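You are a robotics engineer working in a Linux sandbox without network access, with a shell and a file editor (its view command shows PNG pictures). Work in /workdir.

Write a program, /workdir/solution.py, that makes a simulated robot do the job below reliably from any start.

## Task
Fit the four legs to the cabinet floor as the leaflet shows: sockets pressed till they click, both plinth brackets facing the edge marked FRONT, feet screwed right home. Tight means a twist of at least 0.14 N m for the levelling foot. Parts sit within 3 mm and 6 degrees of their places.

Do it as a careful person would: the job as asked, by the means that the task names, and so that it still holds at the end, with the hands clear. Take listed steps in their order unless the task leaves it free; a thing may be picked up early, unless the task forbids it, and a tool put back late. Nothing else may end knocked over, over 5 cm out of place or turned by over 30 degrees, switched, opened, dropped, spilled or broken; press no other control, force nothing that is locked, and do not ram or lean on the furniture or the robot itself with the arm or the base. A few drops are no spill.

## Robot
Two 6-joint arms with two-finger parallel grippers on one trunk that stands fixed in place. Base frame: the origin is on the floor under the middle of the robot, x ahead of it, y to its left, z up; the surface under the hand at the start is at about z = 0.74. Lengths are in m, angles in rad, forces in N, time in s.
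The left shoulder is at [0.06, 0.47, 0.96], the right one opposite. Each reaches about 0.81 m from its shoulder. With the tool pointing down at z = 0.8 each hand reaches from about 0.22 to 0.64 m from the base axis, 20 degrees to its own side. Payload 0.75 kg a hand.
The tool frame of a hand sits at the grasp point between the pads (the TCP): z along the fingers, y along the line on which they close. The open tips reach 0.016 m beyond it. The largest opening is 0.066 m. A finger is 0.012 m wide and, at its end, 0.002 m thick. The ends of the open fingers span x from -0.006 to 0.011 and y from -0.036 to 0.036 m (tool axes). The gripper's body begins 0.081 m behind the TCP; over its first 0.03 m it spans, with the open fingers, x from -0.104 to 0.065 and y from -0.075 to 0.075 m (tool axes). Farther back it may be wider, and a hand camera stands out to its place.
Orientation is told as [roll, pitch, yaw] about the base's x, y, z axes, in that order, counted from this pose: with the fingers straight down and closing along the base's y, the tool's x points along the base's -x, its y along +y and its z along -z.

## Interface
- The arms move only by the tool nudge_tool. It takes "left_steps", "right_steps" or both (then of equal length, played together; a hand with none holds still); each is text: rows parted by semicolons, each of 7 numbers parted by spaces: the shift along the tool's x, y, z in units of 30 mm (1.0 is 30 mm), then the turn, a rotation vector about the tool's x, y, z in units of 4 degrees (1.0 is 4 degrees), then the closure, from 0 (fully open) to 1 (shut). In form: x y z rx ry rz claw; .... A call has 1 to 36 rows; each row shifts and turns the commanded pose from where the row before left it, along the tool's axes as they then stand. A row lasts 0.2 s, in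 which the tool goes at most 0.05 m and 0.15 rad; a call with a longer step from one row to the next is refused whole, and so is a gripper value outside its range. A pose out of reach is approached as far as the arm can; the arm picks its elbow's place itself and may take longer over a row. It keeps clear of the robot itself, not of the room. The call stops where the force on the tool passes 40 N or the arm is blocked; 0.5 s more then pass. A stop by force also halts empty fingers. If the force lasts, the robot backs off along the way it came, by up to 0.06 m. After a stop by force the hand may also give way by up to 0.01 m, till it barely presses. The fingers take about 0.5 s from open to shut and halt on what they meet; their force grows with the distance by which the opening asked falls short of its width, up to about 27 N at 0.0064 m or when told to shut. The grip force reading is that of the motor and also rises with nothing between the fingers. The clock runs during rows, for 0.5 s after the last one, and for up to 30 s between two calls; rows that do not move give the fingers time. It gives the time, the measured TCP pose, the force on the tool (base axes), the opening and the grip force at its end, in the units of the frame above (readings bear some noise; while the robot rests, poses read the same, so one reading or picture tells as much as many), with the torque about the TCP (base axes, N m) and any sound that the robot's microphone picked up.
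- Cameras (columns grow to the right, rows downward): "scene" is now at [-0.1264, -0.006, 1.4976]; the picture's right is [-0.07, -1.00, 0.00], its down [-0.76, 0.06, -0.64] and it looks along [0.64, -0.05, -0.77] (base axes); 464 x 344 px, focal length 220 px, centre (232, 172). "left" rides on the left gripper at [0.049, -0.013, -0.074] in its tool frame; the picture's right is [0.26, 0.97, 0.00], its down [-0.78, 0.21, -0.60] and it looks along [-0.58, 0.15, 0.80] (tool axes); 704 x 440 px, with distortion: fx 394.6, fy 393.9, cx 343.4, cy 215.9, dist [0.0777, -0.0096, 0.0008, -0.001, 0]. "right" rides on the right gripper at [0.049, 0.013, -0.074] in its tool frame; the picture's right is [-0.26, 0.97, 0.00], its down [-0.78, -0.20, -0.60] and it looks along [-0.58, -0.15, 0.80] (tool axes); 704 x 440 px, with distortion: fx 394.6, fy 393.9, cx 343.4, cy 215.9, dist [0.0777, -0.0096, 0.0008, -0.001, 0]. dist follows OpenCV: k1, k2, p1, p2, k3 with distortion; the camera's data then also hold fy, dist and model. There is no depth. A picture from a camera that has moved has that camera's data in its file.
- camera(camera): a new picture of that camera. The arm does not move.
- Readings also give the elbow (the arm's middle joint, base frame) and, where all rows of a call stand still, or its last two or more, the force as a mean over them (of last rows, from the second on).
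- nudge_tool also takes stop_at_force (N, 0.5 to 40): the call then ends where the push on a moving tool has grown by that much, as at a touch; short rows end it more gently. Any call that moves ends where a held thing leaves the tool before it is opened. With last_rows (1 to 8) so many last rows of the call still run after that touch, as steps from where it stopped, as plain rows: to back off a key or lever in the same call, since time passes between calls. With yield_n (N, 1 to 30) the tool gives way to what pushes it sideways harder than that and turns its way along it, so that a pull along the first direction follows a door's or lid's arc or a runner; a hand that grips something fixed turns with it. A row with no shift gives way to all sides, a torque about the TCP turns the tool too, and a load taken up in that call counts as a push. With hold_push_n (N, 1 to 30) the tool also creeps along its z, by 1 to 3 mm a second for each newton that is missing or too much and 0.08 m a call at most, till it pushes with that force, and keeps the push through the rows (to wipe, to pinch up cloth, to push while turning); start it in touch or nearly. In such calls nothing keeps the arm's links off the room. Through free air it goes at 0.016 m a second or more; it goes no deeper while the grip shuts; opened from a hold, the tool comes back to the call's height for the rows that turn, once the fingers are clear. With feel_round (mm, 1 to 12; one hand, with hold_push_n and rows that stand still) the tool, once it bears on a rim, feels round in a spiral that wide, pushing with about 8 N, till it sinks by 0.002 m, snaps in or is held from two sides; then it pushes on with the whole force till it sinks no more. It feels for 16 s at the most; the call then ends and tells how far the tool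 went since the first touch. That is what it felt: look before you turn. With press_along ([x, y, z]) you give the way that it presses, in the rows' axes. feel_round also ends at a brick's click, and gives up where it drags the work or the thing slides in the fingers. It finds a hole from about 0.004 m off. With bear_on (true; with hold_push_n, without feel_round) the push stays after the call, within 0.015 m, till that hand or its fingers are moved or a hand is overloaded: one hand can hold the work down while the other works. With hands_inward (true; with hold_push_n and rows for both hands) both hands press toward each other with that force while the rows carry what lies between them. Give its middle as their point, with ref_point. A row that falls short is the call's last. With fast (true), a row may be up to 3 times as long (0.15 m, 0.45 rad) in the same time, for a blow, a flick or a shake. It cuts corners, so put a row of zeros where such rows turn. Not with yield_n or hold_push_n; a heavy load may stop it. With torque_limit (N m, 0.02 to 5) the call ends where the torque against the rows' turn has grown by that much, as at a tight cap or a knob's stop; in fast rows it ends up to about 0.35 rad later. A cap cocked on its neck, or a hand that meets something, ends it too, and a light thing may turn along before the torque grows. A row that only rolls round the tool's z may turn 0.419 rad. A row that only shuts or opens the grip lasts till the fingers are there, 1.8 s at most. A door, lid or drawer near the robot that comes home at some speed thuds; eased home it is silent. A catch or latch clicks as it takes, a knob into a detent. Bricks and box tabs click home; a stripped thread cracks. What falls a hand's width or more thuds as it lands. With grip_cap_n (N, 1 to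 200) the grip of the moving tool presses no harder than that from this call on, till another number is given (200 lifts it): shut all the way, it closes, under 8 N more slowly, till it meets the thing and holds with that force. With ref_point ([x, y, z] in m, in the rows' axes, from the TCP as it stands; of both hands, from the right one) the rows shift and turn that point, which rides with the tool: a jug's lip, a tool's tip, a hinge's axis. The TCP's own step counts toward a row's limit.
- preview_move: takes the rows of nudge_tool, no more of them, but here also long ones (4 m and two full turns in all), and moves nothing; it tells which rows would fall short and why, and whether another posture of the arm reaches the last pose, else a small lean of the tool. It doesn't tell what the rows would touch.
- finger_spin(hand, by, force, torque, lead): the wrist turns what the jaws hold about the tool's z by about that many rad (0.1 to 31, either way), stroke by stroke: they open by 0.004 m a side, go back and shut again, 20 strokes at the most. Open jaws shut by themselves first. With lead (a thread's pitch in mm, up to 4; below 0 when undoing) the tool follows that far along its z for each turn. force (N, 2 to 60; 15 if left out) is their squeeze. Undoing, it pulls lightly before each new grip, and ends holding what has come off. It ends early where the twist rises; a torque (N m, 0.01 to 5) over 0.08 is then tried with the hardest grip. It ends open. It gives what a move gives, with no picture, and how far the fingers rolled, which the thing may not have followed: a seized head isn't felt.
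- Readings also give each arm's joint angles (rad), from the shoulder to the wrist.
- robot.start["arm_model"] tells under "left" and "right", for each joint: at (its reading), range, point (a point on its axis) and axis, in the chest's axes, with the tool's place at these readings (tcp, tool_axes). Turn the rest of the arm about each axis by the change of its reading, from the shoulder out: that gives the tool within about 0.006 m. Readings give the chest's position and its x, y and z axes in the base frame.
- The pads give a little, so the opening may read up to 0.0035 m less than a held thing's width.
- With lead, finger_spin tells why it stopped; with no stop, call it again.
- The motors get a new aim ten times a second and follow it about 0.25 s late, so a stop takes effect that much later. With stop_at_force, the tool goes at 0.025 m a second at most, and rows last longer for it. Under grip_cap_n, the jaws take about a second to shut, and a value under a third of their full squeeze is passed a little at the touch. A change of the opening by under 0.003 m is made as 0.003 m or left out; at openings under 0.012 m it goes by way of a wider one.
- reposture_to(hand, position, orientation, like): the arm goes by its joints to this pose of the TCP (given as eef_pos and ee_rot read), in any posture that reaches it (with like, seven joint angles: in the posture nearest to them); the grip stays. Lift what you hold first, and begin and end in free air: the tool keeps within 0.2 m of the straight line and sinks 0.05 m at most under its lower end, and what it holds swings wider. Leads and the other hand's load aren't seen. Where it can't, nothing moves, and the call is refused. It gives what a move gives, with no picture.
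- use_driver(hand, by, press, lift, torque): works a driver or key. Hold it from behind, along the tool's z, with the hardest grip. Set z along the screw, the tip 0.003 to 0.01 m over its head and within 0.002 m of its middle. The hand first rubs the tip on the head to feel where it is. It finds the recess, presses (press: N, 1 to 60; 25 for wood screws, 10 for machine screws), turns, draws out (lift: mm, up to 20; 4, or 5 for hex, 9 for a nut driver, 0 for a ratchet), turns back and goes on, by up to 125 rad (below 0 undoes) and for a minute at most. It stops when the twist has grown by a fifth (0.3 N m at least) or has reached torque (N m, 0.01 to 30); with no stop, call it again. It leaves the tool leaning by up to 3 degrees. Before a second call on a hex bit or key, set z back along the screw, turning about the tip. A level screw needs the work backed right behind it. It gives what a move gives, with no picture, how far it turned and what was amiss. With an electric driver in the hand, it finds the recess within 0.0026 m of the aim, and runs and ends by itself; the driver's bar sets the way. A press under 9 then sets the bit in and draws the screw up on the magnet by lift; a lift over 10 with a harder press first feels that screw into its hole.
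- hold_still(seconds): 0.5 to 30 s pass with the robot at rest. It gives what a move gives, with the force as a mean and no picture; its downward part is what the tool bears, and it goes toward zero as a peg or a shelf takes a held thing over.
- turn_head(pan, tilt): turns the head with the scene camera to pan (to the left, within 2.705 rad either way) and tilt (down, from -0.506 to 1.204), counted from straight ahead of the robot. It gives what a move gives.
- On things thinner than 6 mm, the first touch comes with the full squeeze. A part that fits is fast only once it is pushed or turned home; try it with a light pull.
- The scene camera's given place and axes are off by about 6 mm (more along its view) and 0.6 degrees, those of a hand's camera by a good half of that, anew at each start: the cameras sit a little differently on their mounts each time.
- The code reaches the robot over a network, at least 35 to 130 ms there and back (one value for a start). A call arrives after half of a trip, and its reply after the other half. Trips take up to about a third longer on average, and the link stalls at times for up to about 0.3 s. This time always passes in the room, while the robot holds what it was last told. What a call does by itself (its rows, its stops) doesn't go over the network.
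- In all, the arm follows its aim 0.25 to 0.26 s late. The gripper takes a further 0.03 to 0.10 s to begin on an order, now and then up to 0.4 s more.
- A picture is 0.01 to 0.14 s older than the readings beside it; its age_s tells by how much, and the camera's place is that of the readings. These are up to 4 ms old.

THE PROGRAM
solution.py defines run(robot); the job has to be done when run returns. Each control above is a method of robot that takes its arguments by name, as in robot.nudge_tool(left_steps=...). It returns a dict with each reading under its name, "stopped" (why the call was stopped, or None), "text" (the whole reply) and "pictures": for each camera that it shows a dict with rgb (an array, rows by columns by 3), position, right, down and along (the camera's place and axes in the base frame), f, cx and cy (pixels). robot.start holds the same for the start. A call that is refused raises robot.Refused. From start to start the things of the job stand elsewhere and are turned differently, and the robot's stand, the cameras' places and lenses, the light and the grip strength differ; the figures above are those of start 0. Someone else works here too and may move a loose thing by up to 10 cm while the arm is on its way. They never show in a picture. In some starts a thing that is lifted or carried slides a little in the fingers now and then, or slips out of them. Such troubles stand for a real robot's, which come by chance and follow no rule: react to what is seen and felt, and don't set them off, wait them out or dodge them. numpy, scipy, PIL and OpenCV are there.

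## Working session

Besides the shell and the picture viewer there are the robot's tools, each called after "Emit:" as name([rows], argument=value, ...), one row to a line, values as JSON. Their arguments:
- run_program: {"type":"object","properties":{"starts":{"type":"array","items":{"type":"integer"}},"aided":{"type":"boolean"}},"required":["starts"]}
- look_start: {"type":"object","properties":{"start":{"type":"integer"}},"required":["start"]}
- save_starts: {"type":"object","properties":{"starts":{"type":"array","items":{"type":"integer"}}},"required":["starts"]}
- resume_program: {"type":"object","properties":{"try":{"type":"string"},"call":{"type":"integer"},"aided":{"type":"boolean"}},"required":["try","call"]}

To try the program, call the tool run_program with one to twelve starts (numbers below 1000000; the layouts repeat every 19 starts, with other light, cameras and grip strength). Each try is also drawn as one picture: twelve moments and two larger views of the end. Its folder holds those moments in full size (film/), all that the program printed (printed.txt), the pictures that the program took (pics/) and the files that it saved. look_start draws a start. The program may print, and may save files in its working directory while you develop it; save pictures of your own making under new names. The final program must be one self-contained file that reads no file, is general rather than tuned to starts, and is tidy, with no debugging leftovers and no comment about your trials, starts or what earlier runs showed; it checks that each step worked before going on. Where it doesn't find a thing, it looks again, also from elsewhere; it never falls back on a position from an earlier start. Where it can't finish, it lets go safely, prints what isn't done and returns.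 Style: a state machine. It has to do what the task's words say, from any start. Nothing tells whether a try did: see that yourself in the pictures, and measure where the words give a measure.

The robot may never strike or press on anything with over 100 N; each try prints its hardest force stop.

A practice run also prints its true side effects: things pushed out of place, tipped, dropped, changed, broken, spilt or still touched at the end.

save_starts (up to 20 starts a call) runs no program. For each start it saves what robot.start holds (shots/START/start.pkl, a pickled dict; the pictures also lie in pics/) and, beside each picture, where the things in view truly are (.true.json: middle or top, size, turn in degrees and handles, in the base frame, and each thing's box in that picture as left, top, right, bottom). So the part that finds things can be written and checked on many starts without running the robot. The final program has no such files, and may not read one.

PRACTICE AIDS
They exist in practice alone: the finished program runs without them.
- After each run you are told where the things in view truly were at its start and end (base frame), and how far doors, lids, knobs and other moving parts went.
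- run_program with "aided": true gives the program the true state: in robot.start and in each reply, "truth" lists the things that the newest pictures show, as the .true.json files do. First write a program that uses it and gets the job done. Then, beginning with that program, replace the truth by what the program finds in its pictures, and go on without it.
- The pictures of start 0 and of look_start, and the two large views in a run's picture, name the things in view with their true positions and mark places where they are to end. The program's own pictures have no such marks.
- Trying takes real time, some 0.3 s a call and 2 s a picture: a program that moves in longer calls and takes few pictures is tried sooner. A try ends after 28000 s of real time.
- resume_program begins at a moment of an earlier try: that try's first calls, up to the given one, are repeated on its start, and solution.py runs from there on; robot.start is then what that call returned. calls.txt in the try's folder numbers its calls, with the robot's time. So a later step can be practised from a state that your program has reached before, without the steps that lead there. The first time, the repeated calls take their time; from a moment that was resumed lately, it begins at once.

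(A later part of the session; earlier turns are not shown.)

View /workdir/runs/002_start1/pics/000_left.png

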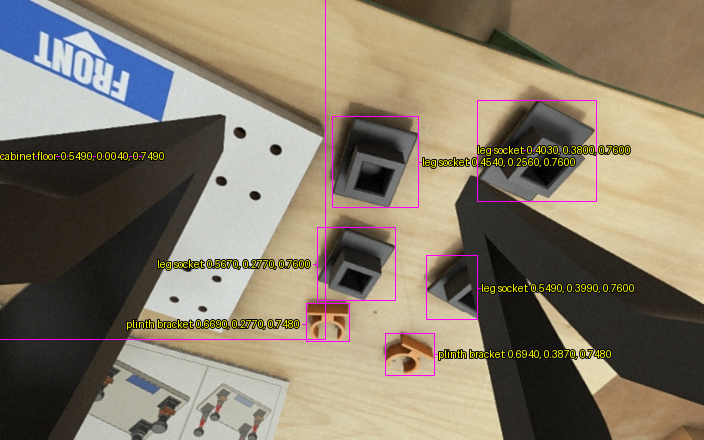

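```bash
cd /workdir; cat > solution.py <<'EOF'
import numpy as np, time, os, sys
from scipy.spatial.transform import Rotation as Rot
R0=np.diag([-1.,1.,-1.])
def rot(e): return Rot.from_euler('xyz',e).as_matrix()@R0
def pose(r,h): return np.array(r[h+'_eef_pos']), rot(r[h+'_ee_rot'])
def rows(p0,Ra,p1,Rb,claw,step=0.03,ang=0.12):
    rv=Rot.from_matrix(Ra.T@Rb).as_rotvec()
    n=int(max(1,np.ceil(np.linalg.norm(p1-p0)/step),np.ceil(np.linalg.norm(rv)/ang)))
    out=[];R=Ra
    for i in range(n):
        d=R.T@(p1-p0)/n/0.03
        out.append(' '.join('%.4f'%v for v in [*d,*(np.degrees(rv)/n/4),claw]))
        R=R@Rot.from_rotvec(rv/n).as_matrix()
    return ';'.join(out)
def run(robot):
    print(os.getcwd(), [a for a in dir(robot) if not a.startswith('_')])
    r=robot.start
    def go(h,p,e,claw=0):
        nonlocal r
        p0,Ra=pose(r,h)
        t=time.time()
        r=robot.nudge_tool(**{h+'_steps':rows(p0,Ra,np.array(p),rot(e),claw)})
        print('go',h,p,e,'->',r[h+'_eef_pos'],r[h+'_ee_rot'],r[h+'_wrist_force'],r['time_s'],r['stopped'],list(r['pictures']),round(time.time()-t,2))
    go('right',[0.35,-0.35,1.05],[0,0,0])
    print(r['text']); print(r.keys())
    go('left',[0.55,0.1,1.0],[0,-0.9,-0.3])
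    t=time.time(); c=robot.camera(camera='left'); print(time.time()-t, c['text'], c.keys())
    go('left',[0.66,0.08,0.92],[0,-0.9,-0.3])
    c=robot.camera(camera='left')
    go('left',[0.66,0.0,0.92],[0,-0.9,-0.6])
    c=robot.camera(camera='left')
    go('left',[0.4,0.3,0.9],[0,0,0])
    go('left',[0.4,0.3,0.83],[0,0,0])
    c=robot.camera(camera='left')
    for i in range(3):
        r=robot.nudge_tool(left_steps='0 0 0 0 0 0 0;0 0 0 0 0 0 0')
        print(r['left_eef_pos'],r['left_ee_rot'])
    print(robot.preview_move(left_steps='-10 0 0 0 0 0 0')['text'])
    go('left',[0.62,0.28,0.83],[0,-0.3,0])
    c=robot.camera(camera='left')
    go('right',[0.42,-0.38,0.9],[0,0,0])
    c=robot.camera(camera='right')
    go('right',[0.42,-0.30,0.88],[0,0,-0.8])
    c=robot.camera(camera='right')
EOF
```

```text
(no output)
```

Emit:
run_program(starts=[0], aided=true)

```text
start 0: the program ran to its end; ended at 21 s after 20 calls; force stops 0; side effects: none; picture: runs/003_start0/film.png
truly, at the start (base frame, m): cabinet floor middle [0.504, -0.067, 0.749], turned -87.0 degrees; leg tube middle [0.407, -0.402, 0.788], turned -68.0 degrees; leg tube middle [0.477, -0.374, 0.788], turned -68.0 degrees; leg tube middle [0.546, -0.346, 0.788], turned -68.0 degrees; leg tube middle [0.616, -0.318, 0.788], turned -68.0 degrees; plinth bracket middle [0.632, 0.228, 0.748], turned -60.0 degrees; plinth bracket middle [0.72, 0.3, 0.748], turned -158.0 degrees; leg socket middle [0.402, 0.206, 0.76], turned -114.0 degrees; levelling foot middle [0.439, -0.48, 0.767], turned -68.0 degrees; leg socket middle [0.391, 0.342, 0.76], turned -86.0 degrees; levelling foot middle [0.508, -0.452, 0.767], turned -68.0 degrees; leg socket middle [0.527, 0.21, 0.76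], turned -76.0 degrees; levelling foot middle [0.578, -0.424, 0.767], turned -68.0 degrees; leg socket middle [0.508, 0.352, 0.76], turned -64.0 degrees; levelling foot middle [0.647, -0.395, 0.767], turned -68.0 degrees; leg rack middle [0.527, -0.399, 0.754], turned -68.0 degrees
truly, at the end (base frame, m): cabinet floor middle [0.504, -0.067, 0.749], turned -87.0 degrees; leg tube middle [0.407, -0.402, 0.788], turned -68.0 degrees; leg tube middle [0.477, -0.374, 0.788], turned -68.0 degrees; leg tube middle [0.546, -0.346, 0.788], turned -68.0 degrees; leg tube middle [0.616, -0.318, 0.788], turned -68.0 degrees; plinth bracket middle [0.632, 0.228, 0.748], turned -60.0 degrees; plinth bracket middle [0.72, 0.3, 0.748], turned -158.0 degrees; leg socket middle [0.402, 0.206, 0.76], turned -114.0 degrees; levelling foot middle [0.439, -0.48, 0.767], turned -68.0 degrees; leg socket middle [0.391, 0.342, 0.76], turned -86.0 degrees; levelling foot middle [0.508, -0.452, 0.767], turned -68.0 degrees; leg socket middle [0.527, 0.21, 0.76], turned -76.0 degrees; levelling foot middle [0.578, -0.424, 0.767], turned -68.0 degrees; leg socket middle [0.508, 0.352, 0.76], turned -64.0 degrees; levelling foot middle [0.647, -0.395, 0.767], turned -68.0 degrees; leg rack middle [0.527, -0.399, 0.754], turned -68.0 degrees
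ft_opening: 0.066
left_gripper_force: 0.0
left_joint angles: [0.902, 0.279, 0.0, 1.398, 0.0, 1.485, 0.897]
left_elbow: [0.147, 0.3601, 1.2319]
right_eef_pos: [0.3509, -0.3479, 1.0464]
right_ee_rot: [0.003, 0.002, -0.004]
right_wrist_force: [2.7, 1.4, 0.5]
right_ft_torque: [0.01, -0.08, -0.06]
right_opening: 0.066
right_gripper_force: 0.1
right_joint angles: [0.394, -0.143, 0.0, 1.778, 0.005, 1.508, 0.396]
right_elbow: [0.0749, -0.4639, 1.2649]
right joints allow a turn about the tool's z of: [2.618, -3.316]
chest position: [0.0001, -0.0002, 0.96]
chest axes: [[1.0, 0.0, 0.0], [0.0, 1.0, 0.0], [0.0, 0.0, 1.0]]
head pan, tilt: [-0.073, 0.873]
dict_keys(['stopped', 'text', 'time_s', 'left_eef_pos', 'left_ee_rot', 'left_wrist_force', 'left_ft_torque', 'left_opening', 'left_gripper_force', 'left_joint angles', 'left_elbow', 'right_eef_pos', 'right_ee_rot', 'right_wrist_force', 'right_ft_torque', 'right_opening', 'right_gripper_force', 'right_joint angles', 'right_elbow', "right joints allow a turn about the tool's z of", 'chest position', 'chest axes', 'head pan, tilt', 'truth', 'pictures'])
go left [0.55, 0.1, 1.0] [0, -0.9, -0.3] -> [0.5473, 0.1003, 1.0027] [-0.009, -0.892, -0.29] [-0.5, 0.6, 0.5] 4.3 None [] 1.25
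1.0825304985046387 taken dict_keys(['stopped', 'text', 'taken', 'truth', 'pictures'])
go left [0.66, 0.08, 0.92] [0, -0.9, -0.3] -> [0.6612, 0.0793, 0.9151] [0.007, -0.895, -0.309] [-2.8, 2.4, 0.5] 6.1 None [] 0.95
go left [0.66, 0.0, 0.92] [0, -0.9, -0.6] -> [0.6608, 0.0117, 0.9178] [0.0, -0.901, -0.562] [-1.6, 1.5, 1.1] 7.3 None [] 0.75
go left [0.4, 0.3, 0.9] [0, 0, 0] -> [0.4031, 0.297, 0.8982] [-0.009, -0.01, -0.01] [3.1, -1.2, -2.5] 10.7 None [] 1.99
go left [0.4, 0.3, 0.83] [0, 0, 0] -> [0.4002, 0.2997, 0.8394] [-0.012, -0.014, -0.002] [1.1, 0.3, -0.1] 11.8 None [] 0.69
[0.4003, 0.2998, 0.8388] [-0.012, -0.015, -0.002]
[0.4001, 0.2999, 0.8386] [-0.012, -0.014, -0.002]
[0.4, 0.3, 0.8385] [-0.012, -0.014, -0.002]
left hand would fall short: row 1 (row 1: joint 2 at its end (1 is at the shoulder); short by 0.059 m and 0.0 rad; no clear posture reaches the last pose from here)
go left [0.62, 0.28, 0.83] [0, -0.3, 0] -> [0.6151, 0.2799, 0.818] [0.004, -0.278, 0.01] [-4.0, 0.8, 0.5] 16.9 None [] 1.32
go right [0.42, -0.38, 0.9] [0, 0, 0] -> [0.4218, -0.3766, 0.9086] [0.009, -0.005, -0.002] [0.4, 0.4, -0.1] 18.6 None [] 1.14
go right [0.42, -0.3, 0.88] [0, 0, -0.8] -> [0.4154, -0.3061, 0.875] [-0.005, 0.0, -0.79] [-2.8, -1.0, 1.0] 20.6 None [] 1.23
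```

```bash
cd /workdir; ls -R runs/003_start0 | head -60; head -c 1200 runs/003_start0/printed.txt; cat runs/003_start0/calls.txt | cut -c1-200
```

```text
runs/003_start0:
calls.txt
film
film.png
pics
printed.txt
solution.py

runs/003_start0/film:
00_0s.png
01_0s.png
02_6s.png
03_6s.png
04_6s.png
05_12s.png
06_12s.png
07_17s.png
08_17s.png
09_17s.png
10_21s.png
11_21s.png

runs/003_start0/pics:
000_left.json
000_left.png
000_right.json
000_right.png
000_scene.json
000_scene.png
003_left.json
003_left.png
006_left.json
006_left.png
008_left.json
008_left.png
012_left.json
012_left.png
019_left.json
019_left.png
021_right.json
021_right.png
023_right.json
023_right.png
/workdir/runs/003_start0 ['Refused', 'start']
go right [0.35, -0.35, 1.05] [0, 0, 0] -> [0.3509, -0.3479, 1.0464] [0.003, 0.002, -0.004] [2.7, 1.4, 0.5] 2.2 None [] 1.34
time_s: 2.2
left_eef_pos: [0.3285, 0.1291, 1.0002]
left_ee_rot: [0.017, 0.014, -0.005]
left_wrist_force: [1.0, -1.3, 0.2]
left_ft_torque: [0.02, 0.01, 0.0]
left_opening: 0.066
left_gripper_force: 0.0
left_joint angles: [0.902, 0.279, 0.0, 1.398, 0.0, 1.485, 0.897]
left_elbow: [0.147, 0.3601, 1.2319]
right_eef_pos: [0.3509, -0.3479, 1.0464]
right_ee_rot: [0.003, 0.002, -0.004]
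right_wrist_force: [2.7, 1.4, 0.5]
right_ft_torque: [0.01, -0.08, -0.06]
right_opening: 0.066
right_gripper_force: 0.1
right_joint angles: [0.394, -0.143, 0.0, 1.778, 0.005, 1.508, 0.396]
right_elbow: [0.0749, -0.4639, 1.2649]
right joints allow a turn about the tool's z of: [2.618, -3.316]
chest position: [0.0001, -0.0002, 0.96]
chest axes: [[1.0, 0.0, 0.0], [0.0, 1.0, 0.0], [0.0, 0.0, 1.0]]
head pan, tilt: [-0.073, 0.873]
dict_keys(['stopped', 'text', 'time_s', 'left_eef_pos', 'left_ee_rot', 'left_wrist_force', 'left_ft_torque', 'left_opening', 'left_gripper_force', 'left_joint angles', 'left_elbow', 'right_eef_pos', 'right_ee_rot', 'right_w1 2.2 s nudge_tool
2 4.3 s nudge_tool
3 4.3 s camera
4 6.1 s nudge_tool
5 6.1 s camera
6 7.3 s nudge_tool
7 7.4 s camera
8 10.7 s nudge_tool
9 11.8 s nudge_tool
10 11.8 s camera
11 12.8 s nudge_tool
12 13.7 s nudge_tool
13 14.7 s nudge_tool
14 14.7 s preview_move
15 16.9 s nudge_tool
16 16.9 s camera
17 18.6 s nudge_tool
18 18.7 s camera
19 20.6 s nudge_tool
20 20.7 s camera
```

View /workdir/runs/003_start0/film.png

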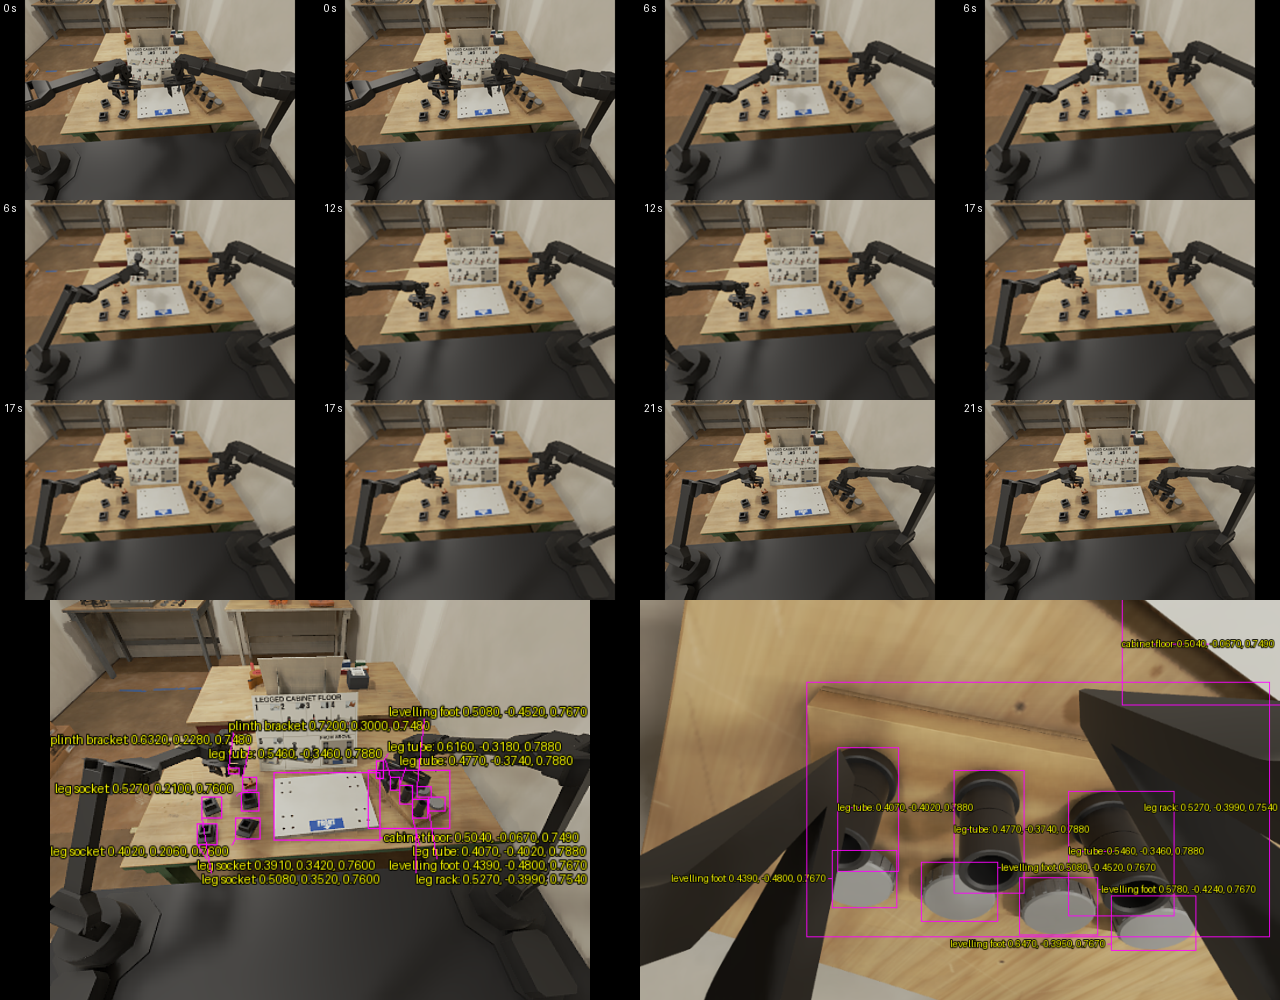

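```bash
cd /workdir; cat > mont.py <<'EOF'
import sys,cv2,numpy as np
# usage: mont.py out cols scale flip files...
out,cols,sc,flip=sys.argv[1],int(sys.argv[2]),float(sys.argv[3]),int(sys.argv[4])
ims=[]
for f in sys.argv[5:]:
    im=cv2.imread(f)
    if flip: im=im[::-1,::-1]
    im=cv2.resize(im,None,fx=sc,fy=sc,interpolation=cv2.INTER_CUBIC if sc>1 else cv2.INTER_AREA)
    cv2.putText(im,f.split('/')[-1][:-4],(4,14),0,0.5,(0,255,255),1)
    ims.append(im)
H=max(i.shape[0] for i in ims);W=max(i.shape[1] for i in ims)
ims=[np.pad(i,((0,H-i.shape[0]),(0,W-i.shape[1]),(0,0))) for i in ims]
while len(ims)%cols: ims.append(ims[0]*0)
cv2.imwrite(out,np.vstack([np.hstack(ims[i:i+cols]) for i in range(0,len(ims),cols)]))
EOF
P=runs/003_start0/pics; python3 mont.py tmp/m.png 2 1 1 $P/003_left.png $P/006_left.png $P/008_left.png $P/012_left.png $P/019_left.png $P/021_right.png
```

```text
(no output)
```

View /workdir/tmp/m.png

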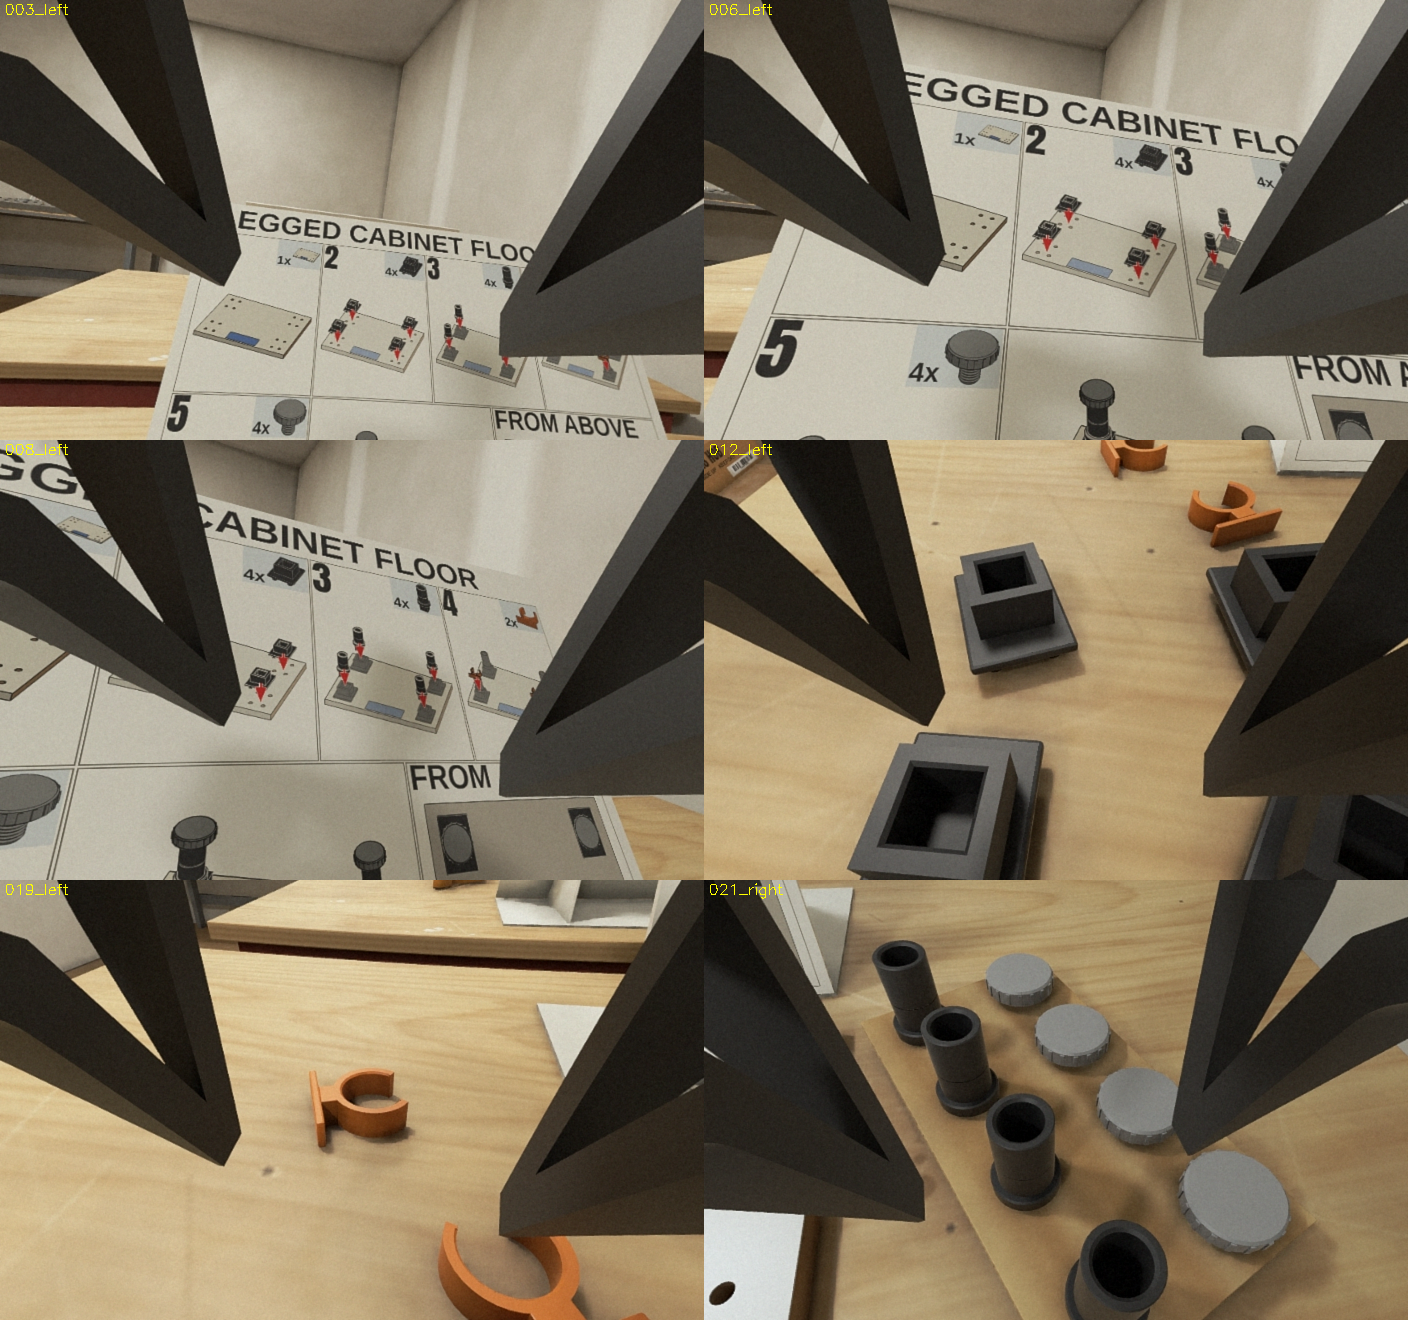

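```bash
cd /workdir; mkdir -p dev; cat > dev/x0.py <<'EOF'
import numpy as np, time, os, sys, pickle
from scipy.spatial.transform import Rotation as Rot
np.set_printoptions(precision=4,suppress=True,linewidth=160)
R0=np.diag([-1.,1.,-1.])
def rot(e): return Rot.from_euler('xyz',e).as_matrix()@R0
def pose(r,h): return np.array(r[h+'_eef_pos']), rot(r[h+'_ee_rot'])
def rows(p0,Ra,p1,Rb,claw,step=0.03,ang=0.12):
    rv=Rot.from_matrix(Ra.T@Rb).as_rotvec()
    n=int(max(1,np.ceil(np.linalg.norm(p1-p0)/step),np.ceil(np.linalg.norm(rv)/ang)))
    out=[];R=Ra
    for i in range(n):
        d=R.T@(p1-p0)/n/0.03
        out.append(' '.join('%.4f'%v for v in [*d,*(np.degrees(rv)/n/4),claw]))
        R=R@Rot.from_rotvec(rv/n).as_matrix()
    return ';'.join(out)
class X:
    def __init__(s,robot): s.robot=robot; s.r=robot.start; s.claw={'left':0,'right':0}; s.log=[]
    def go(s,h,p,e,claw=None,quiet=False,step=0.03,**kw):
        if claw is not None: s.claw[h]=claw
        p0,Ra=pose(s.r,h)
        R=rot(e) if np.ndim(e)==1 else e
        s.r=r=s.robot.nudge_tool(**{h+'_steps':rows(p0,Ra,np.array(p),R,s.claw[h],step)},**kw)
        if not quiet: print('go',h,np.array(p),'->',r[h+'_eef_pos'],r[h+'_ee_rot'],r[h+'_wrist_force'],r[h+'_opening'],r['time_s'],r['stopped'])
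    def raw(s,h,txt,**kw):
        s.r=r=s.robot.nudge_tool(**{h+'_steps':txt},**kw)
        print('raw',h,txt[:40],'->',r[h+'_eef_pos'],r[h+'_ee_rot'],r[h+'_wrist_force'],r[h+'_opening'],r['time_s'],r['stopped'])
    def pic(s,h):
        c=s.robot.camera(camera=h)
        s.log.append(dict(h=h,pic=c['pictures'][h],r={k:v for k,v in s.r.items() if k not in('pictures','text')},truth=c.get('truth')))
        pickle.dump(s.log,open('log.pkl','wb'))
EOF
cat > solution.py <<'EOF'
import sys; sys.path.insert(0,'/workdir/dev')
from x0 import *
def run(robot):
    x=X(robot)
    x.go('left',[0.35,0.35,1.05],[0,0,0])
    x.go('right',[0.55,-0.14,0.90],[0,-0.5,0.3]); 
    x.go('right',[0.66,-0.14,0.82],[0,-0.6,0.3]); x.pic('right')
    x.go('right',[0.66,-0.06,0.82],[0,-0.6,0.6]); x.pic('right')
    x.go('right',[0.70,-0.16,0.96],[0,-0.7,0.1]); x.pic('right')
    x.go('right',[0.70,-0.07,0.96],[0,-0.7,0.5]); x.pic('right')
    x.go('right',[0.40,-0.2,0.9],[0,0,0])
    for d in ['0.0333 0 0','0 0.0333 0','0 0 0.0333','-0.0333 0 0','0 -0.0333 0','0 0 -0.0333']:
        for i in range(8): x.raw('right',d+' 0 0 0 0')
EOF
```

```text
(no output)
```

Emit:
run_program(starts=[0], aided=true)

```text
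start 0: the program ran to its end; ended at 48 s after 59 calls; force stops 0; side effects: none; picture: runs/004_start0/film.png
truly, at the start (base frame, m): cabinet floor middle [0.504, -0.067, 0.749], turned -87.0 degrees; leg tube middle [0.407, -0.402, 0.788], turned -68.0 degrees; leg tube middle [0.477, -0.374, 0.788], turned -68.0 degrees; leg tube middle [0.546, -0.346, 0.788], turned -68.0 degrees; leg tube middle [0.616, -0.318, 0.788], turned -68.0 degrees; plinth bracket middle [0.632, 0.228, 0.748], turned -60.0 degrees; plinth bracket middle [0.72, 0.3, 0.748], turned -158.0 degrees; leg socket middle [0.402, 0.206, 0.76], turned -114.0 degrees; levelling foot middle [0.439, -0.48, 0.767], turned -68.0 degrees; leg socket middle [0.391, 0.342, 0.76], turned -86.0 degrees; levelling foot middle [0.508, -0.452, 0.767], turned -68.0 degrees; leg socket middle [0.527, 0.21, 0.76], turned -76.0 degrees; levelling foot middle [0.578, -0.424, 0.767], turned -68.0 degrees; leg socket middle [0.508, 0.352, 0.76], turned -64.0 degrees; levelling foot middle [0.647, -0.395, 0.767], turned -68.0 degrees; leg rack middle [0.527, -0.399, 0.754], turned -68.0 degrees
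truly, at the end (base frame, m): cabinet floor middle [0.504, -0.067, 0.749], turned -87.0 degrees; leg tube middle [0.407, -0.402, 0.788], turned -68.0 degrees; leg tube middle [0.477, -0.374, 0.788], turned -68.0 degrees; leg tube middle [0.546, -0.346, 0.788], turned -68.0 degrees; leg tube middle [0.616, -0.318, 0.788], turned -68.0 degrees; plinth bracket middle [0.632, 0.228, 0.748], turned -60.0 degrees; plinth bracket middle [0.72, 0.3, 0.748], turned -158.0 degrees; leg socket middle [0.402, 0.206, 0.76], turned -114.0 degrees; levelling foot middle [0.439, -0.48, 0.767], turned -68.0 degrees; leg socket middle [0.391, 0.342, 0.76], turned -86.0 degrees; levelling foot middle [0.508, -0.452, 0.767], turned -68.0 degrees; leg socket middle [0.527, 0.21, 0.76], turned -76.0 degrees; levelling foot middle [0.578, -0.424, 0.767], turned -68.0 degrees; leg socket middle [0.508, 0.352, 0.76], turned -64.0 degrees; levelling foot middle [0.647, -0.395, 0.767], turned -68.0 degrees; leg rack middle [0.527, -0.399, 0.754], turned -68.0 degrees
> [0.3942, -0.1959, 0.8993] [0.002, -0.014, 0.002] [-1.8, -0.9, -0.6] 0.066 32.6 None
raw right -0.0333 0 0 0 0 0 0 -> [0.3941, -0.1959, 0.8988] [0.002, -0.012, 0.002] [-1.8, -1.1, 0.9] 0.066 33.4 None
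raw right -0.0333 0 0 0 0 0 0 -> [0.3945, -0.1957, 0.8979] [-0.001, -0.011, 0.001] [-2.2, -2.3, -0.4] 0.066 34.1 None
raw right -0.0333 0 0 0 0 0 0 -> [0.3946, -0.1957, 0.8979] [-0.001, -0.011, 0.001] [-3.2, -1.8, 0.0] 0.066 34.8 None
raw right -0.0333 0 0 0 0 0 0 -> [0.3952, -0.195, 0.8979] [-0.001, -0.011, 0.001] [-3.1, -1.7, 0.0] 0.066 35.6 None
raw right -0.0333 0 0 0 0 0 0 -> [0.396, -0.1943, 0.8983] [-0.001, -0.011, 0.001] [-2.9, -0.8, -0.1] 0.066 36.3 None
raw right 0 -0.0333 0 0 0 0 0 -> [0.3966, -0.1951, 0.8975] [-0.001, -0.009, 0.001] [-3.1, -1.3, -0.5] 0.066 37.0 None
raw right 0 -0.0333 0 0 0 0 0 -> [0.3974, -0.1957, 0.8978] [-0.001, -0.009, 0.001] [-0.4, -1.0, -0.3] 0.066 37.8 None
raw right 0 -0.0333 0 0 0 0 0 -> [0.3985, -0.1964, 0.8974] [0.0, -0.011, 0.001] [-0.1, 0.9, 0.4] 0.066 38.5 None
raw right 0 -0.0333 0 0 0 0 0 -> [0.3993, -0.1975, 0.8977] [0.0, -0.011, 0.001] [0.0, 0.8, 0.2] 0.066 39.3 None
raw right 0 -0.0333 0 0 0 0 0 -> [0.3996, -0.1977, 0.8977] [0.0, -0.011, 0.001] [1.0, 1.0, 0.7] 0.066 40.0 None
raw right 0 -0.0333 0 0 0 0 0 -> [0.3993, -0.1982, 0.8966] [0.0, -0.011, 0.001] [2.4, 2.2, 0.4] 0.066 40.8 None
raw right 0 -0.0333 0 0 0 0 0 -> [0.4, -0.1995, 0.8966] [-0.001, -0.011, 0.001] [1.5, 1.2, 0.0] 0.066 41.5 None
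raw right 0 -0.0333 0 0 0 0 0 -> [0.3996, -0.2001, 0.8956] [-0.001, -0.009, 0.001] [1.5, 1.4, 0.9] 0.066 42.2 None
raw right 0 0 -0.0333 0 0 0 0 -> [0.3996, -0.2006, 0.8956] [-0.003, -0.007, 0.002] [1.1, 0.8, 0.1] 0.066 43.0 None
raw right 0 0 -0.0333 0 0 0 0 -> [0.3994, -0.2013, 0.8954] [-0.005, -0.006, 0.002] [0.8, 1.1, -1.6] 0.066 43.7 None
raw right 0 0 -0.0333 0 0 0 0 -> [0.399, -0.2017, 0.8954] [-0.007, -0.004, 0.002] [1.6, 1.5, -0.5] 0.066 44.5 None
raw right 0 0 -0.0333 0 0 0 0 -> [0.3989, -0.2021, 0.8958] [-0.007, -0.002, 0.002] [2.0, 1.5, -0.1] 0.066 45.2 None
raw right 0 0 -0.0333 0 0 0 0 -> [0.3984, -0.2025, 0.8959] [-0.009, 0.0, 0.002] [1.9, 2.0, -1.1] 0.066 45.9 None
raw right 0 0 -0.0333 0 0 0 0 -> [0.3978, -0.2031, 0.8961] [-0.01, 0.002, 0.002] [0.0, 1.9, -1.3] 0.066 46.7 None
raw right 0 0 -0.0333 0 0 0 0 -> [0.3975, -0.2031, 0.8967] [-0.01, 0.004, 0.002] [1.1, 2.3, -1.5] 0.066 47.4 None
raw right 0 0 -0.0333 0 0 0 0 -> [0.397, -0.2036, 0.8971] [-0.014, 0.005, 0.002] [0.0, -1.0, -1.9] 0.066 48.2 None
```

```bash
cd /workdir; cut -c1-130 runs/004_start0/printed.txt | head -34; P=runs/004_start0/pics; ls $P | grep png; python3 mont.py tmp/m.png 2 1.1 1 $(ls $P/*right.png | tail -4)
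```

```text
go left [0.35 0.35 1.05] -> [0.3504, 0.3483, 1.0463] [-0.007, 0.005, 0.0] [2.6, -1.5, 0.6] 0.066 2.3 None
go right [ 0.55 -0.14  0.9 ] -> [0.5445, -0.1398, 0.8989] [0.01, -0.482, 0.294] [-2.7, -2.5, 0.0] 0.066 4.8 None
go right [ 0.66 -0.14  0.82] -> [0.6613, -0.1381, 0.8191] [-0.002, -0.599, 0.3] [-5.9, -2.6, 0.0] 0.066 6.3 None
go right [ 0.66 -0.06  0.82] -> [0.6655, -0.081, 0.8481] [0.005, -0.644, 0.509] [-13.6, -9.2, 4.4] 0.066 7.5 None
go right [ 0.7  -0.16  0.96] -> [0.69, -0.1482, 0.9106] [-0.028, -0.641, 0.19] [0.2, -0.2, 0.1] 0.066 9.1 None
go right [ 0.7  -0.07  0.96] -> [0.6926, -0.1464, 0.9117] [-0.017, -0.658, 0.182] [0.6, 0.7, -0.5] 0.066 9.9 None
go right [ 0.4 -0.2  0.9] -> [0.4043, -0.2033, 0.9012] [-0.005, -0.012, 0.007] [2.9, 2.5, -0.8] 0.066 12.6 None
raw right 0.0333 0 0 0 0 0 0 -> [0.4022, -0.2041, 0.9008] [-0.007, -0.003, 0.005] [4.0, 2.4, -0.3] 0.066 13.4 None
raw right 0.0333 0 0 0 0 0 0 -> [0.4017, -0.2044, 0.901] [-0.007, -0.003, 0.003] [3.1, 2.2, -0.6] 0.066 14.1 None
raw right 0.0333 0 0 0 0 0 0 -> [0.4005, -0.2052, 0.9009] [-0.007, -0.003, 0.002] [3.6, 1.3, -0.8] 0.066 14.8 None
raw right 0.0333 0 0 0 0 0 0 -> [0.3995, -0.2047, 0.9008] [-0.007, -0.003, 0.002] [3.8, 1.3, -1.3] 0.066 15.6 None
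raw right 0.0333 0 0 0 0 0 0 -> [0.3983, -0.2045, 0.9004] [-0.007, -0.003, 0.002] [3.6, 3.0, -0.3] 0.066 16.3 None
raw right 0.0333 0 0 0 0 0 0 -> [0.3978, -0.204, 0.9013] [-0.007, -0.005, 0.002] [4.2, 2.4, -0.6] 0.066 17.1 None
raw right 0.0333 0 0 0 0 0 0 -> [0.3966, -0.2048, 0.9011] [-0.007, -0.003, 0.002] [3.3, 2.3, -0.8] 0.066 17.8 None
raw right 0.0333 0 0 0 0 0 0 -> [0.3954, -0.2046, 0.9018] [-0.007, -0.003, 0.002] [2.9, 2.8, -0.5] 0.066 18.5 None
raw right 0 0.0333 0 0 0 0 0 -> [0.3945, -0.2037, 0.9018] [-0.007, -0.003, 0.002] [2.2, 1.3, -1.4] 0.066 19.3 None
raw right 0 0.0333 0 0 0 0 0 -> [0.3944, -0.2036, 0.9018] [-0.007, -0.003, 0.002] [2.1, 0.2, -1.1] 0.066 20.0 None
raw right 0 0.0333 0 0 0 0 0 -> [0.3939, -0.2028, 0.902] [-0.007, -0.003, 0.002] [0.2, -0.7, -0.9] 0.066 20.8 None
raw right 0 0.0333 0 0 0 0 0 -> [0.393, -0.2017, 0.902] [-0.007, -0.003, 0.002] [0.1, -0.5, 0.2] 0.066 21.5 None
raw right 0 0.0333 0 0 0 0 0 -> [0.3928, -0.2014, 0.9021] [-0.007, -0.003, 0.002] [-0.6, 0.0, -0.5] 0.066 22.2 None
raw right 0 0.0333 0 0 0 0 0 -> [0.3922, -0.2011, 0.9022] [-0.007, -0.003, 0.002] [-0.4, -0.9, -0.3] 0.066 23.0 None
raw right 0 0.0333 0 0 0 0 0 -> [0.3916, -0.2001, 0.9024] [-0.007, -0.003, 0.002] [-1.8, -2.1, -0.9] 0.066 23.7 None
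raw right 0 0.0333 0 0 0 0 0 -> [0.3915, -0.1995, 0.9029] [-0.005, -0.004, 0.002] [-1.5, -2.3, -0.3] 0.066 24.5 None
raw right 0 0 0.0333 0 0 0 0 -> [0.3917, -0.1991, 0.9032] [-0.005, -0.005, 0.002] [-0.6, -1.3, -0.5] 0.066 25.2 None
raw right 0 0 0.0333 0 0 0 0 -> [0.3926, -0.198, 0.9034] [-0.002, -0.009, 0.002] [-1.8, -1.6, 0.2] 0.066 25.9 None
raw right 0 0 0.0333 0 0 0 0 -> [0.3924, -0.1975, 0.9035] [-0.002, -0.01, 0.002] [-1.2, -1.1, 0.0] 0.066 26.7 None
raw right 0 0 0.0333 0 0 0 0 -> [0.3928, -0.1972, 0.9034] [0.0, -0.012, 0.002] [-0.9, -1.6, -0.1] 0.066 27.4 None
raw right 0 0 0.0333 0 0 0 0 -> [0.393, -0.1969, 0.9033] [0.002, -0.012, 0.002] [-0.8, -1.6, 1.2] 0.066 28.2 None
raw right 0 0 0.0333 0 0 0 0 -> [0.3933, -0.1965, 0.9033] [0.004, -0.016, 0.001] [-0.9, -1.0, 0.4] 0.066 28.9 None
raw right 0 0 0.0333 0 0 0 0 -> [0.3938, -0.1963, 0.9019] [0.002, -0.014, 0.001] [-1.5, -0.5, 0.1] 0.066 29.6 None
raw right 0 0 0.0333 0 0 0 0 -> [0.3943, -0.1956, 0.9016] [0.006, -0.019, 0.002] [-0.2, 0.3, 1.0] 0.066 30.4 None
raw right -0.0333 0 0 0 0 0 0 -> [0.3941, -0.1957, 0.9009] [0.005, -0.017, 0.001] [-1.2, -1.4, 1.7] 0.066 31.1 None
raw right -0.0333 0 0 0 0 0 0 -> [0.394, -0.1958, 0.9004] [0.003, -0.015, 0.001] [-1.0, -1.6, 0.2] 0.066 31.9 None
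raw right -0.0333 0 0 0 0 0 0 -> [0.3942, -0.1959, 0.8993] [0.002, -0.014, 0.002] [-1.8, -0.9, -0.6] 0.066 32.6 None
000_left.png
000_right.png
000_scene.png
005_right.png
007_right.png
009_right.png
011_right.png
```

View /workdir/tmp/m.png

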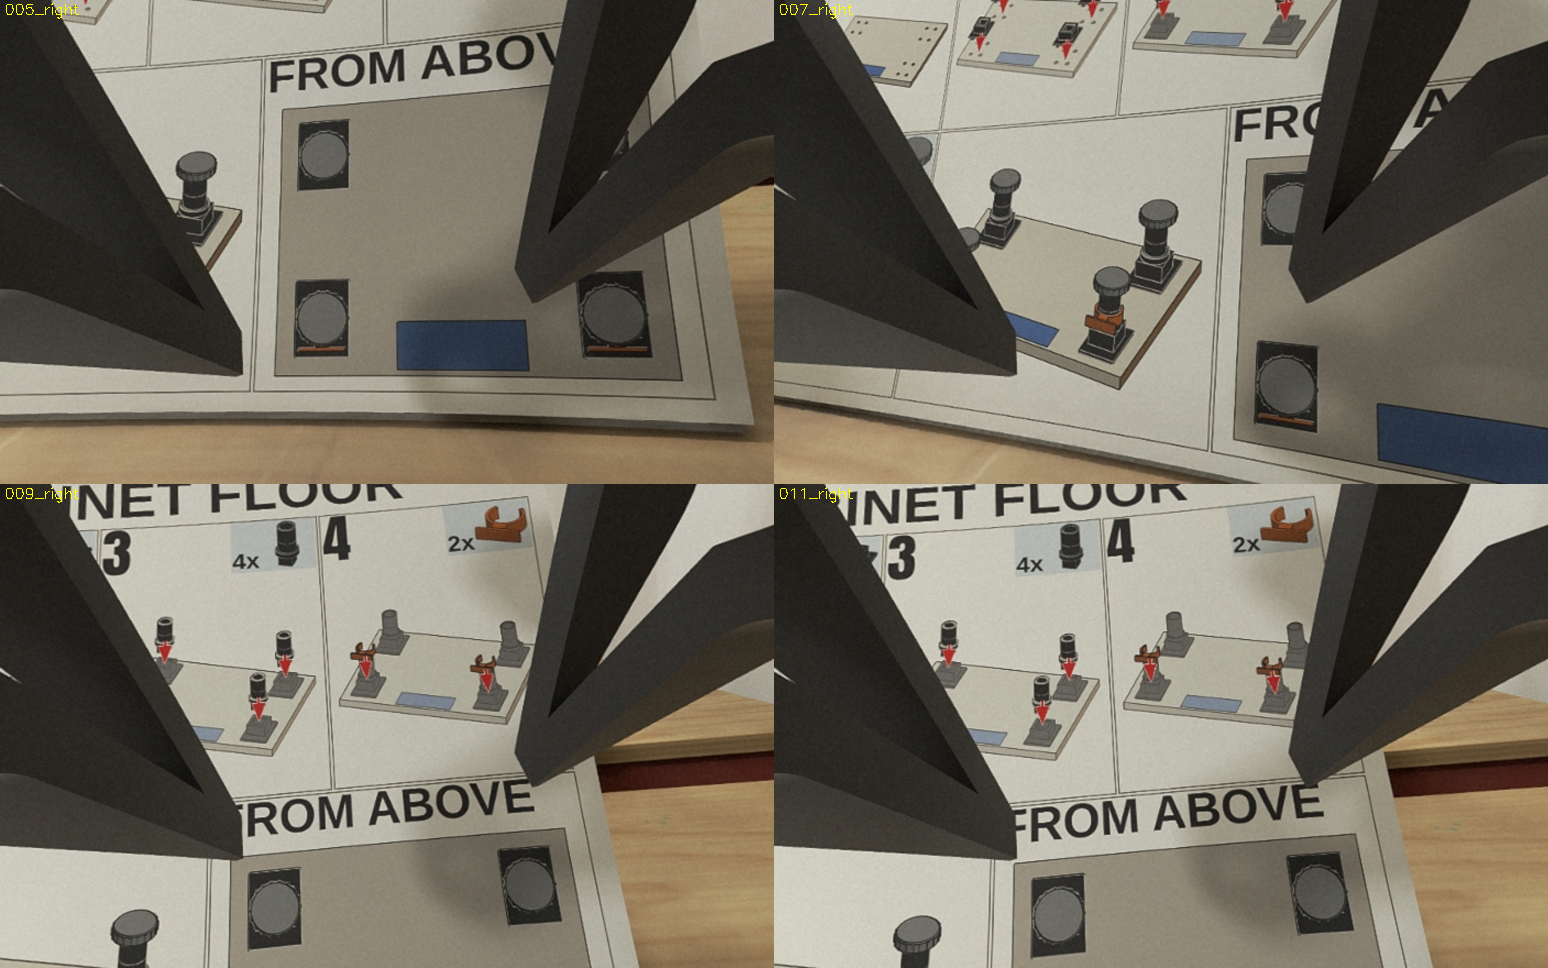

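```bash
cd /workdir; cat > dev/u.py <<'EOF'
import numpy as np, cv2, pickle, json
from scipy.spatial.transform import Rotation as Rot
np.set_printoptions(precision=4,suppress=True,linewidth=160)
def camR(c): 
    R=np.array([c['right'],c['down'],c['along']],float).T
    u,_,vt=np.linalg.svd(R); return u@vt
def K(c): return np.array([[c['f'],0,c['cx']],[0,c.get('fy',c['f']),c['cy']],[0,0,1.]])
def D(c): return np.array(c.get('dist',np.zeros(5)),float)
def proj(c,P,R=None,t=None):
    R=camR(c) if R is None else R; t=np.array(c['position']) if t is None else t
    Q=(np.asarray(P,float).reshape(-1,3)-t)@R
    return cv2.projectPoints(Q,np.zeros(3),np.zeros(3),K(c),D(c))[0][:,0]
def back(c,uv,z,R=None,t=None):
    R=camR(c) if R is None else R; t=np.array(c['position']) if t is None else t
    n=cv2.undistortPoints(np.asarray(uv,float).reshape(-1,1,2),K(c),D(c))[:,0]
    d=np.c_[n,np.ones(len(n))]@R.T
    return t+d*((z-t[2])/d[:,2])[:,None]
def ortho(c,z,x0,x1,y0,y1,s,R=None,t=None):
    xs=np.arange(x1,x0,-s);ys=np.arange(y1,y0,-s)
    X,Y=np.meshgrid(xs,ys,indexing='ij')
    uv=proj(c,np.c_[X.ravel(),Y.ravel(),np.full(X.size,z)],R,t).astype(np.float32).reshape(*X.shape,2)
    return cv2.remap(c['rgb'],uv[...,0],uv[...,1],cv2.INTER_CUBIC)
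def start(i): return pickle.load(open(f'/workdir/shots/{i}/start.pkl','rb'))
def truth(i):
    th={}
    for c in ['scene','left','right']:
        for t in json.load(open(f'/workdir/shots/{i}/pics/000_{c}.true.json'))['things']:
            th[(t['name'],tuple(t['centre']))]=t
    return list(th.values())
def save(n,rgb): cv2.imwrite('/workdir/tmp/'+n,np.ascontiguousarray(rgb[...,::-1]))
EOF
cat > tmp/a.py <<'EOF'
import sys; sys.path.insert(0,'dev')
from u import *
ims=[]
for i in range(19):
    c=start(i)['pictures']['scene']
    im=ortho(c,0.74,0.15,0.9,-0.6,0.6,0.003).copy()
    for x in np.arange(0.2,0.9,0.1):
        cv2.line(im,(0,int((0.9-x)/0.003)),(400,int((0.9-x)/0.003)),(255,0,0) if abs(x-0.3)<0.01 else (255,255,0),1)
    for y in (0.47,-0.47): cv2.circle(im,(int((0.6-y)/0.003),int((0.9-0.06)/0.003)),int(0.59/0.003),(0,255,255),1)
    cv2.putText(im,str(i),(4,14),0,0.5,(255,0,255),2)
    ims.append(im[:250,:400])
ims.append(ims[0]*0)
save('m.png',np.vstack([np.hstack(ims[i*4:i*4+4]) for i in range(5)]))
EOF
python3 tmp/a.py
```

```text
(no output)
```

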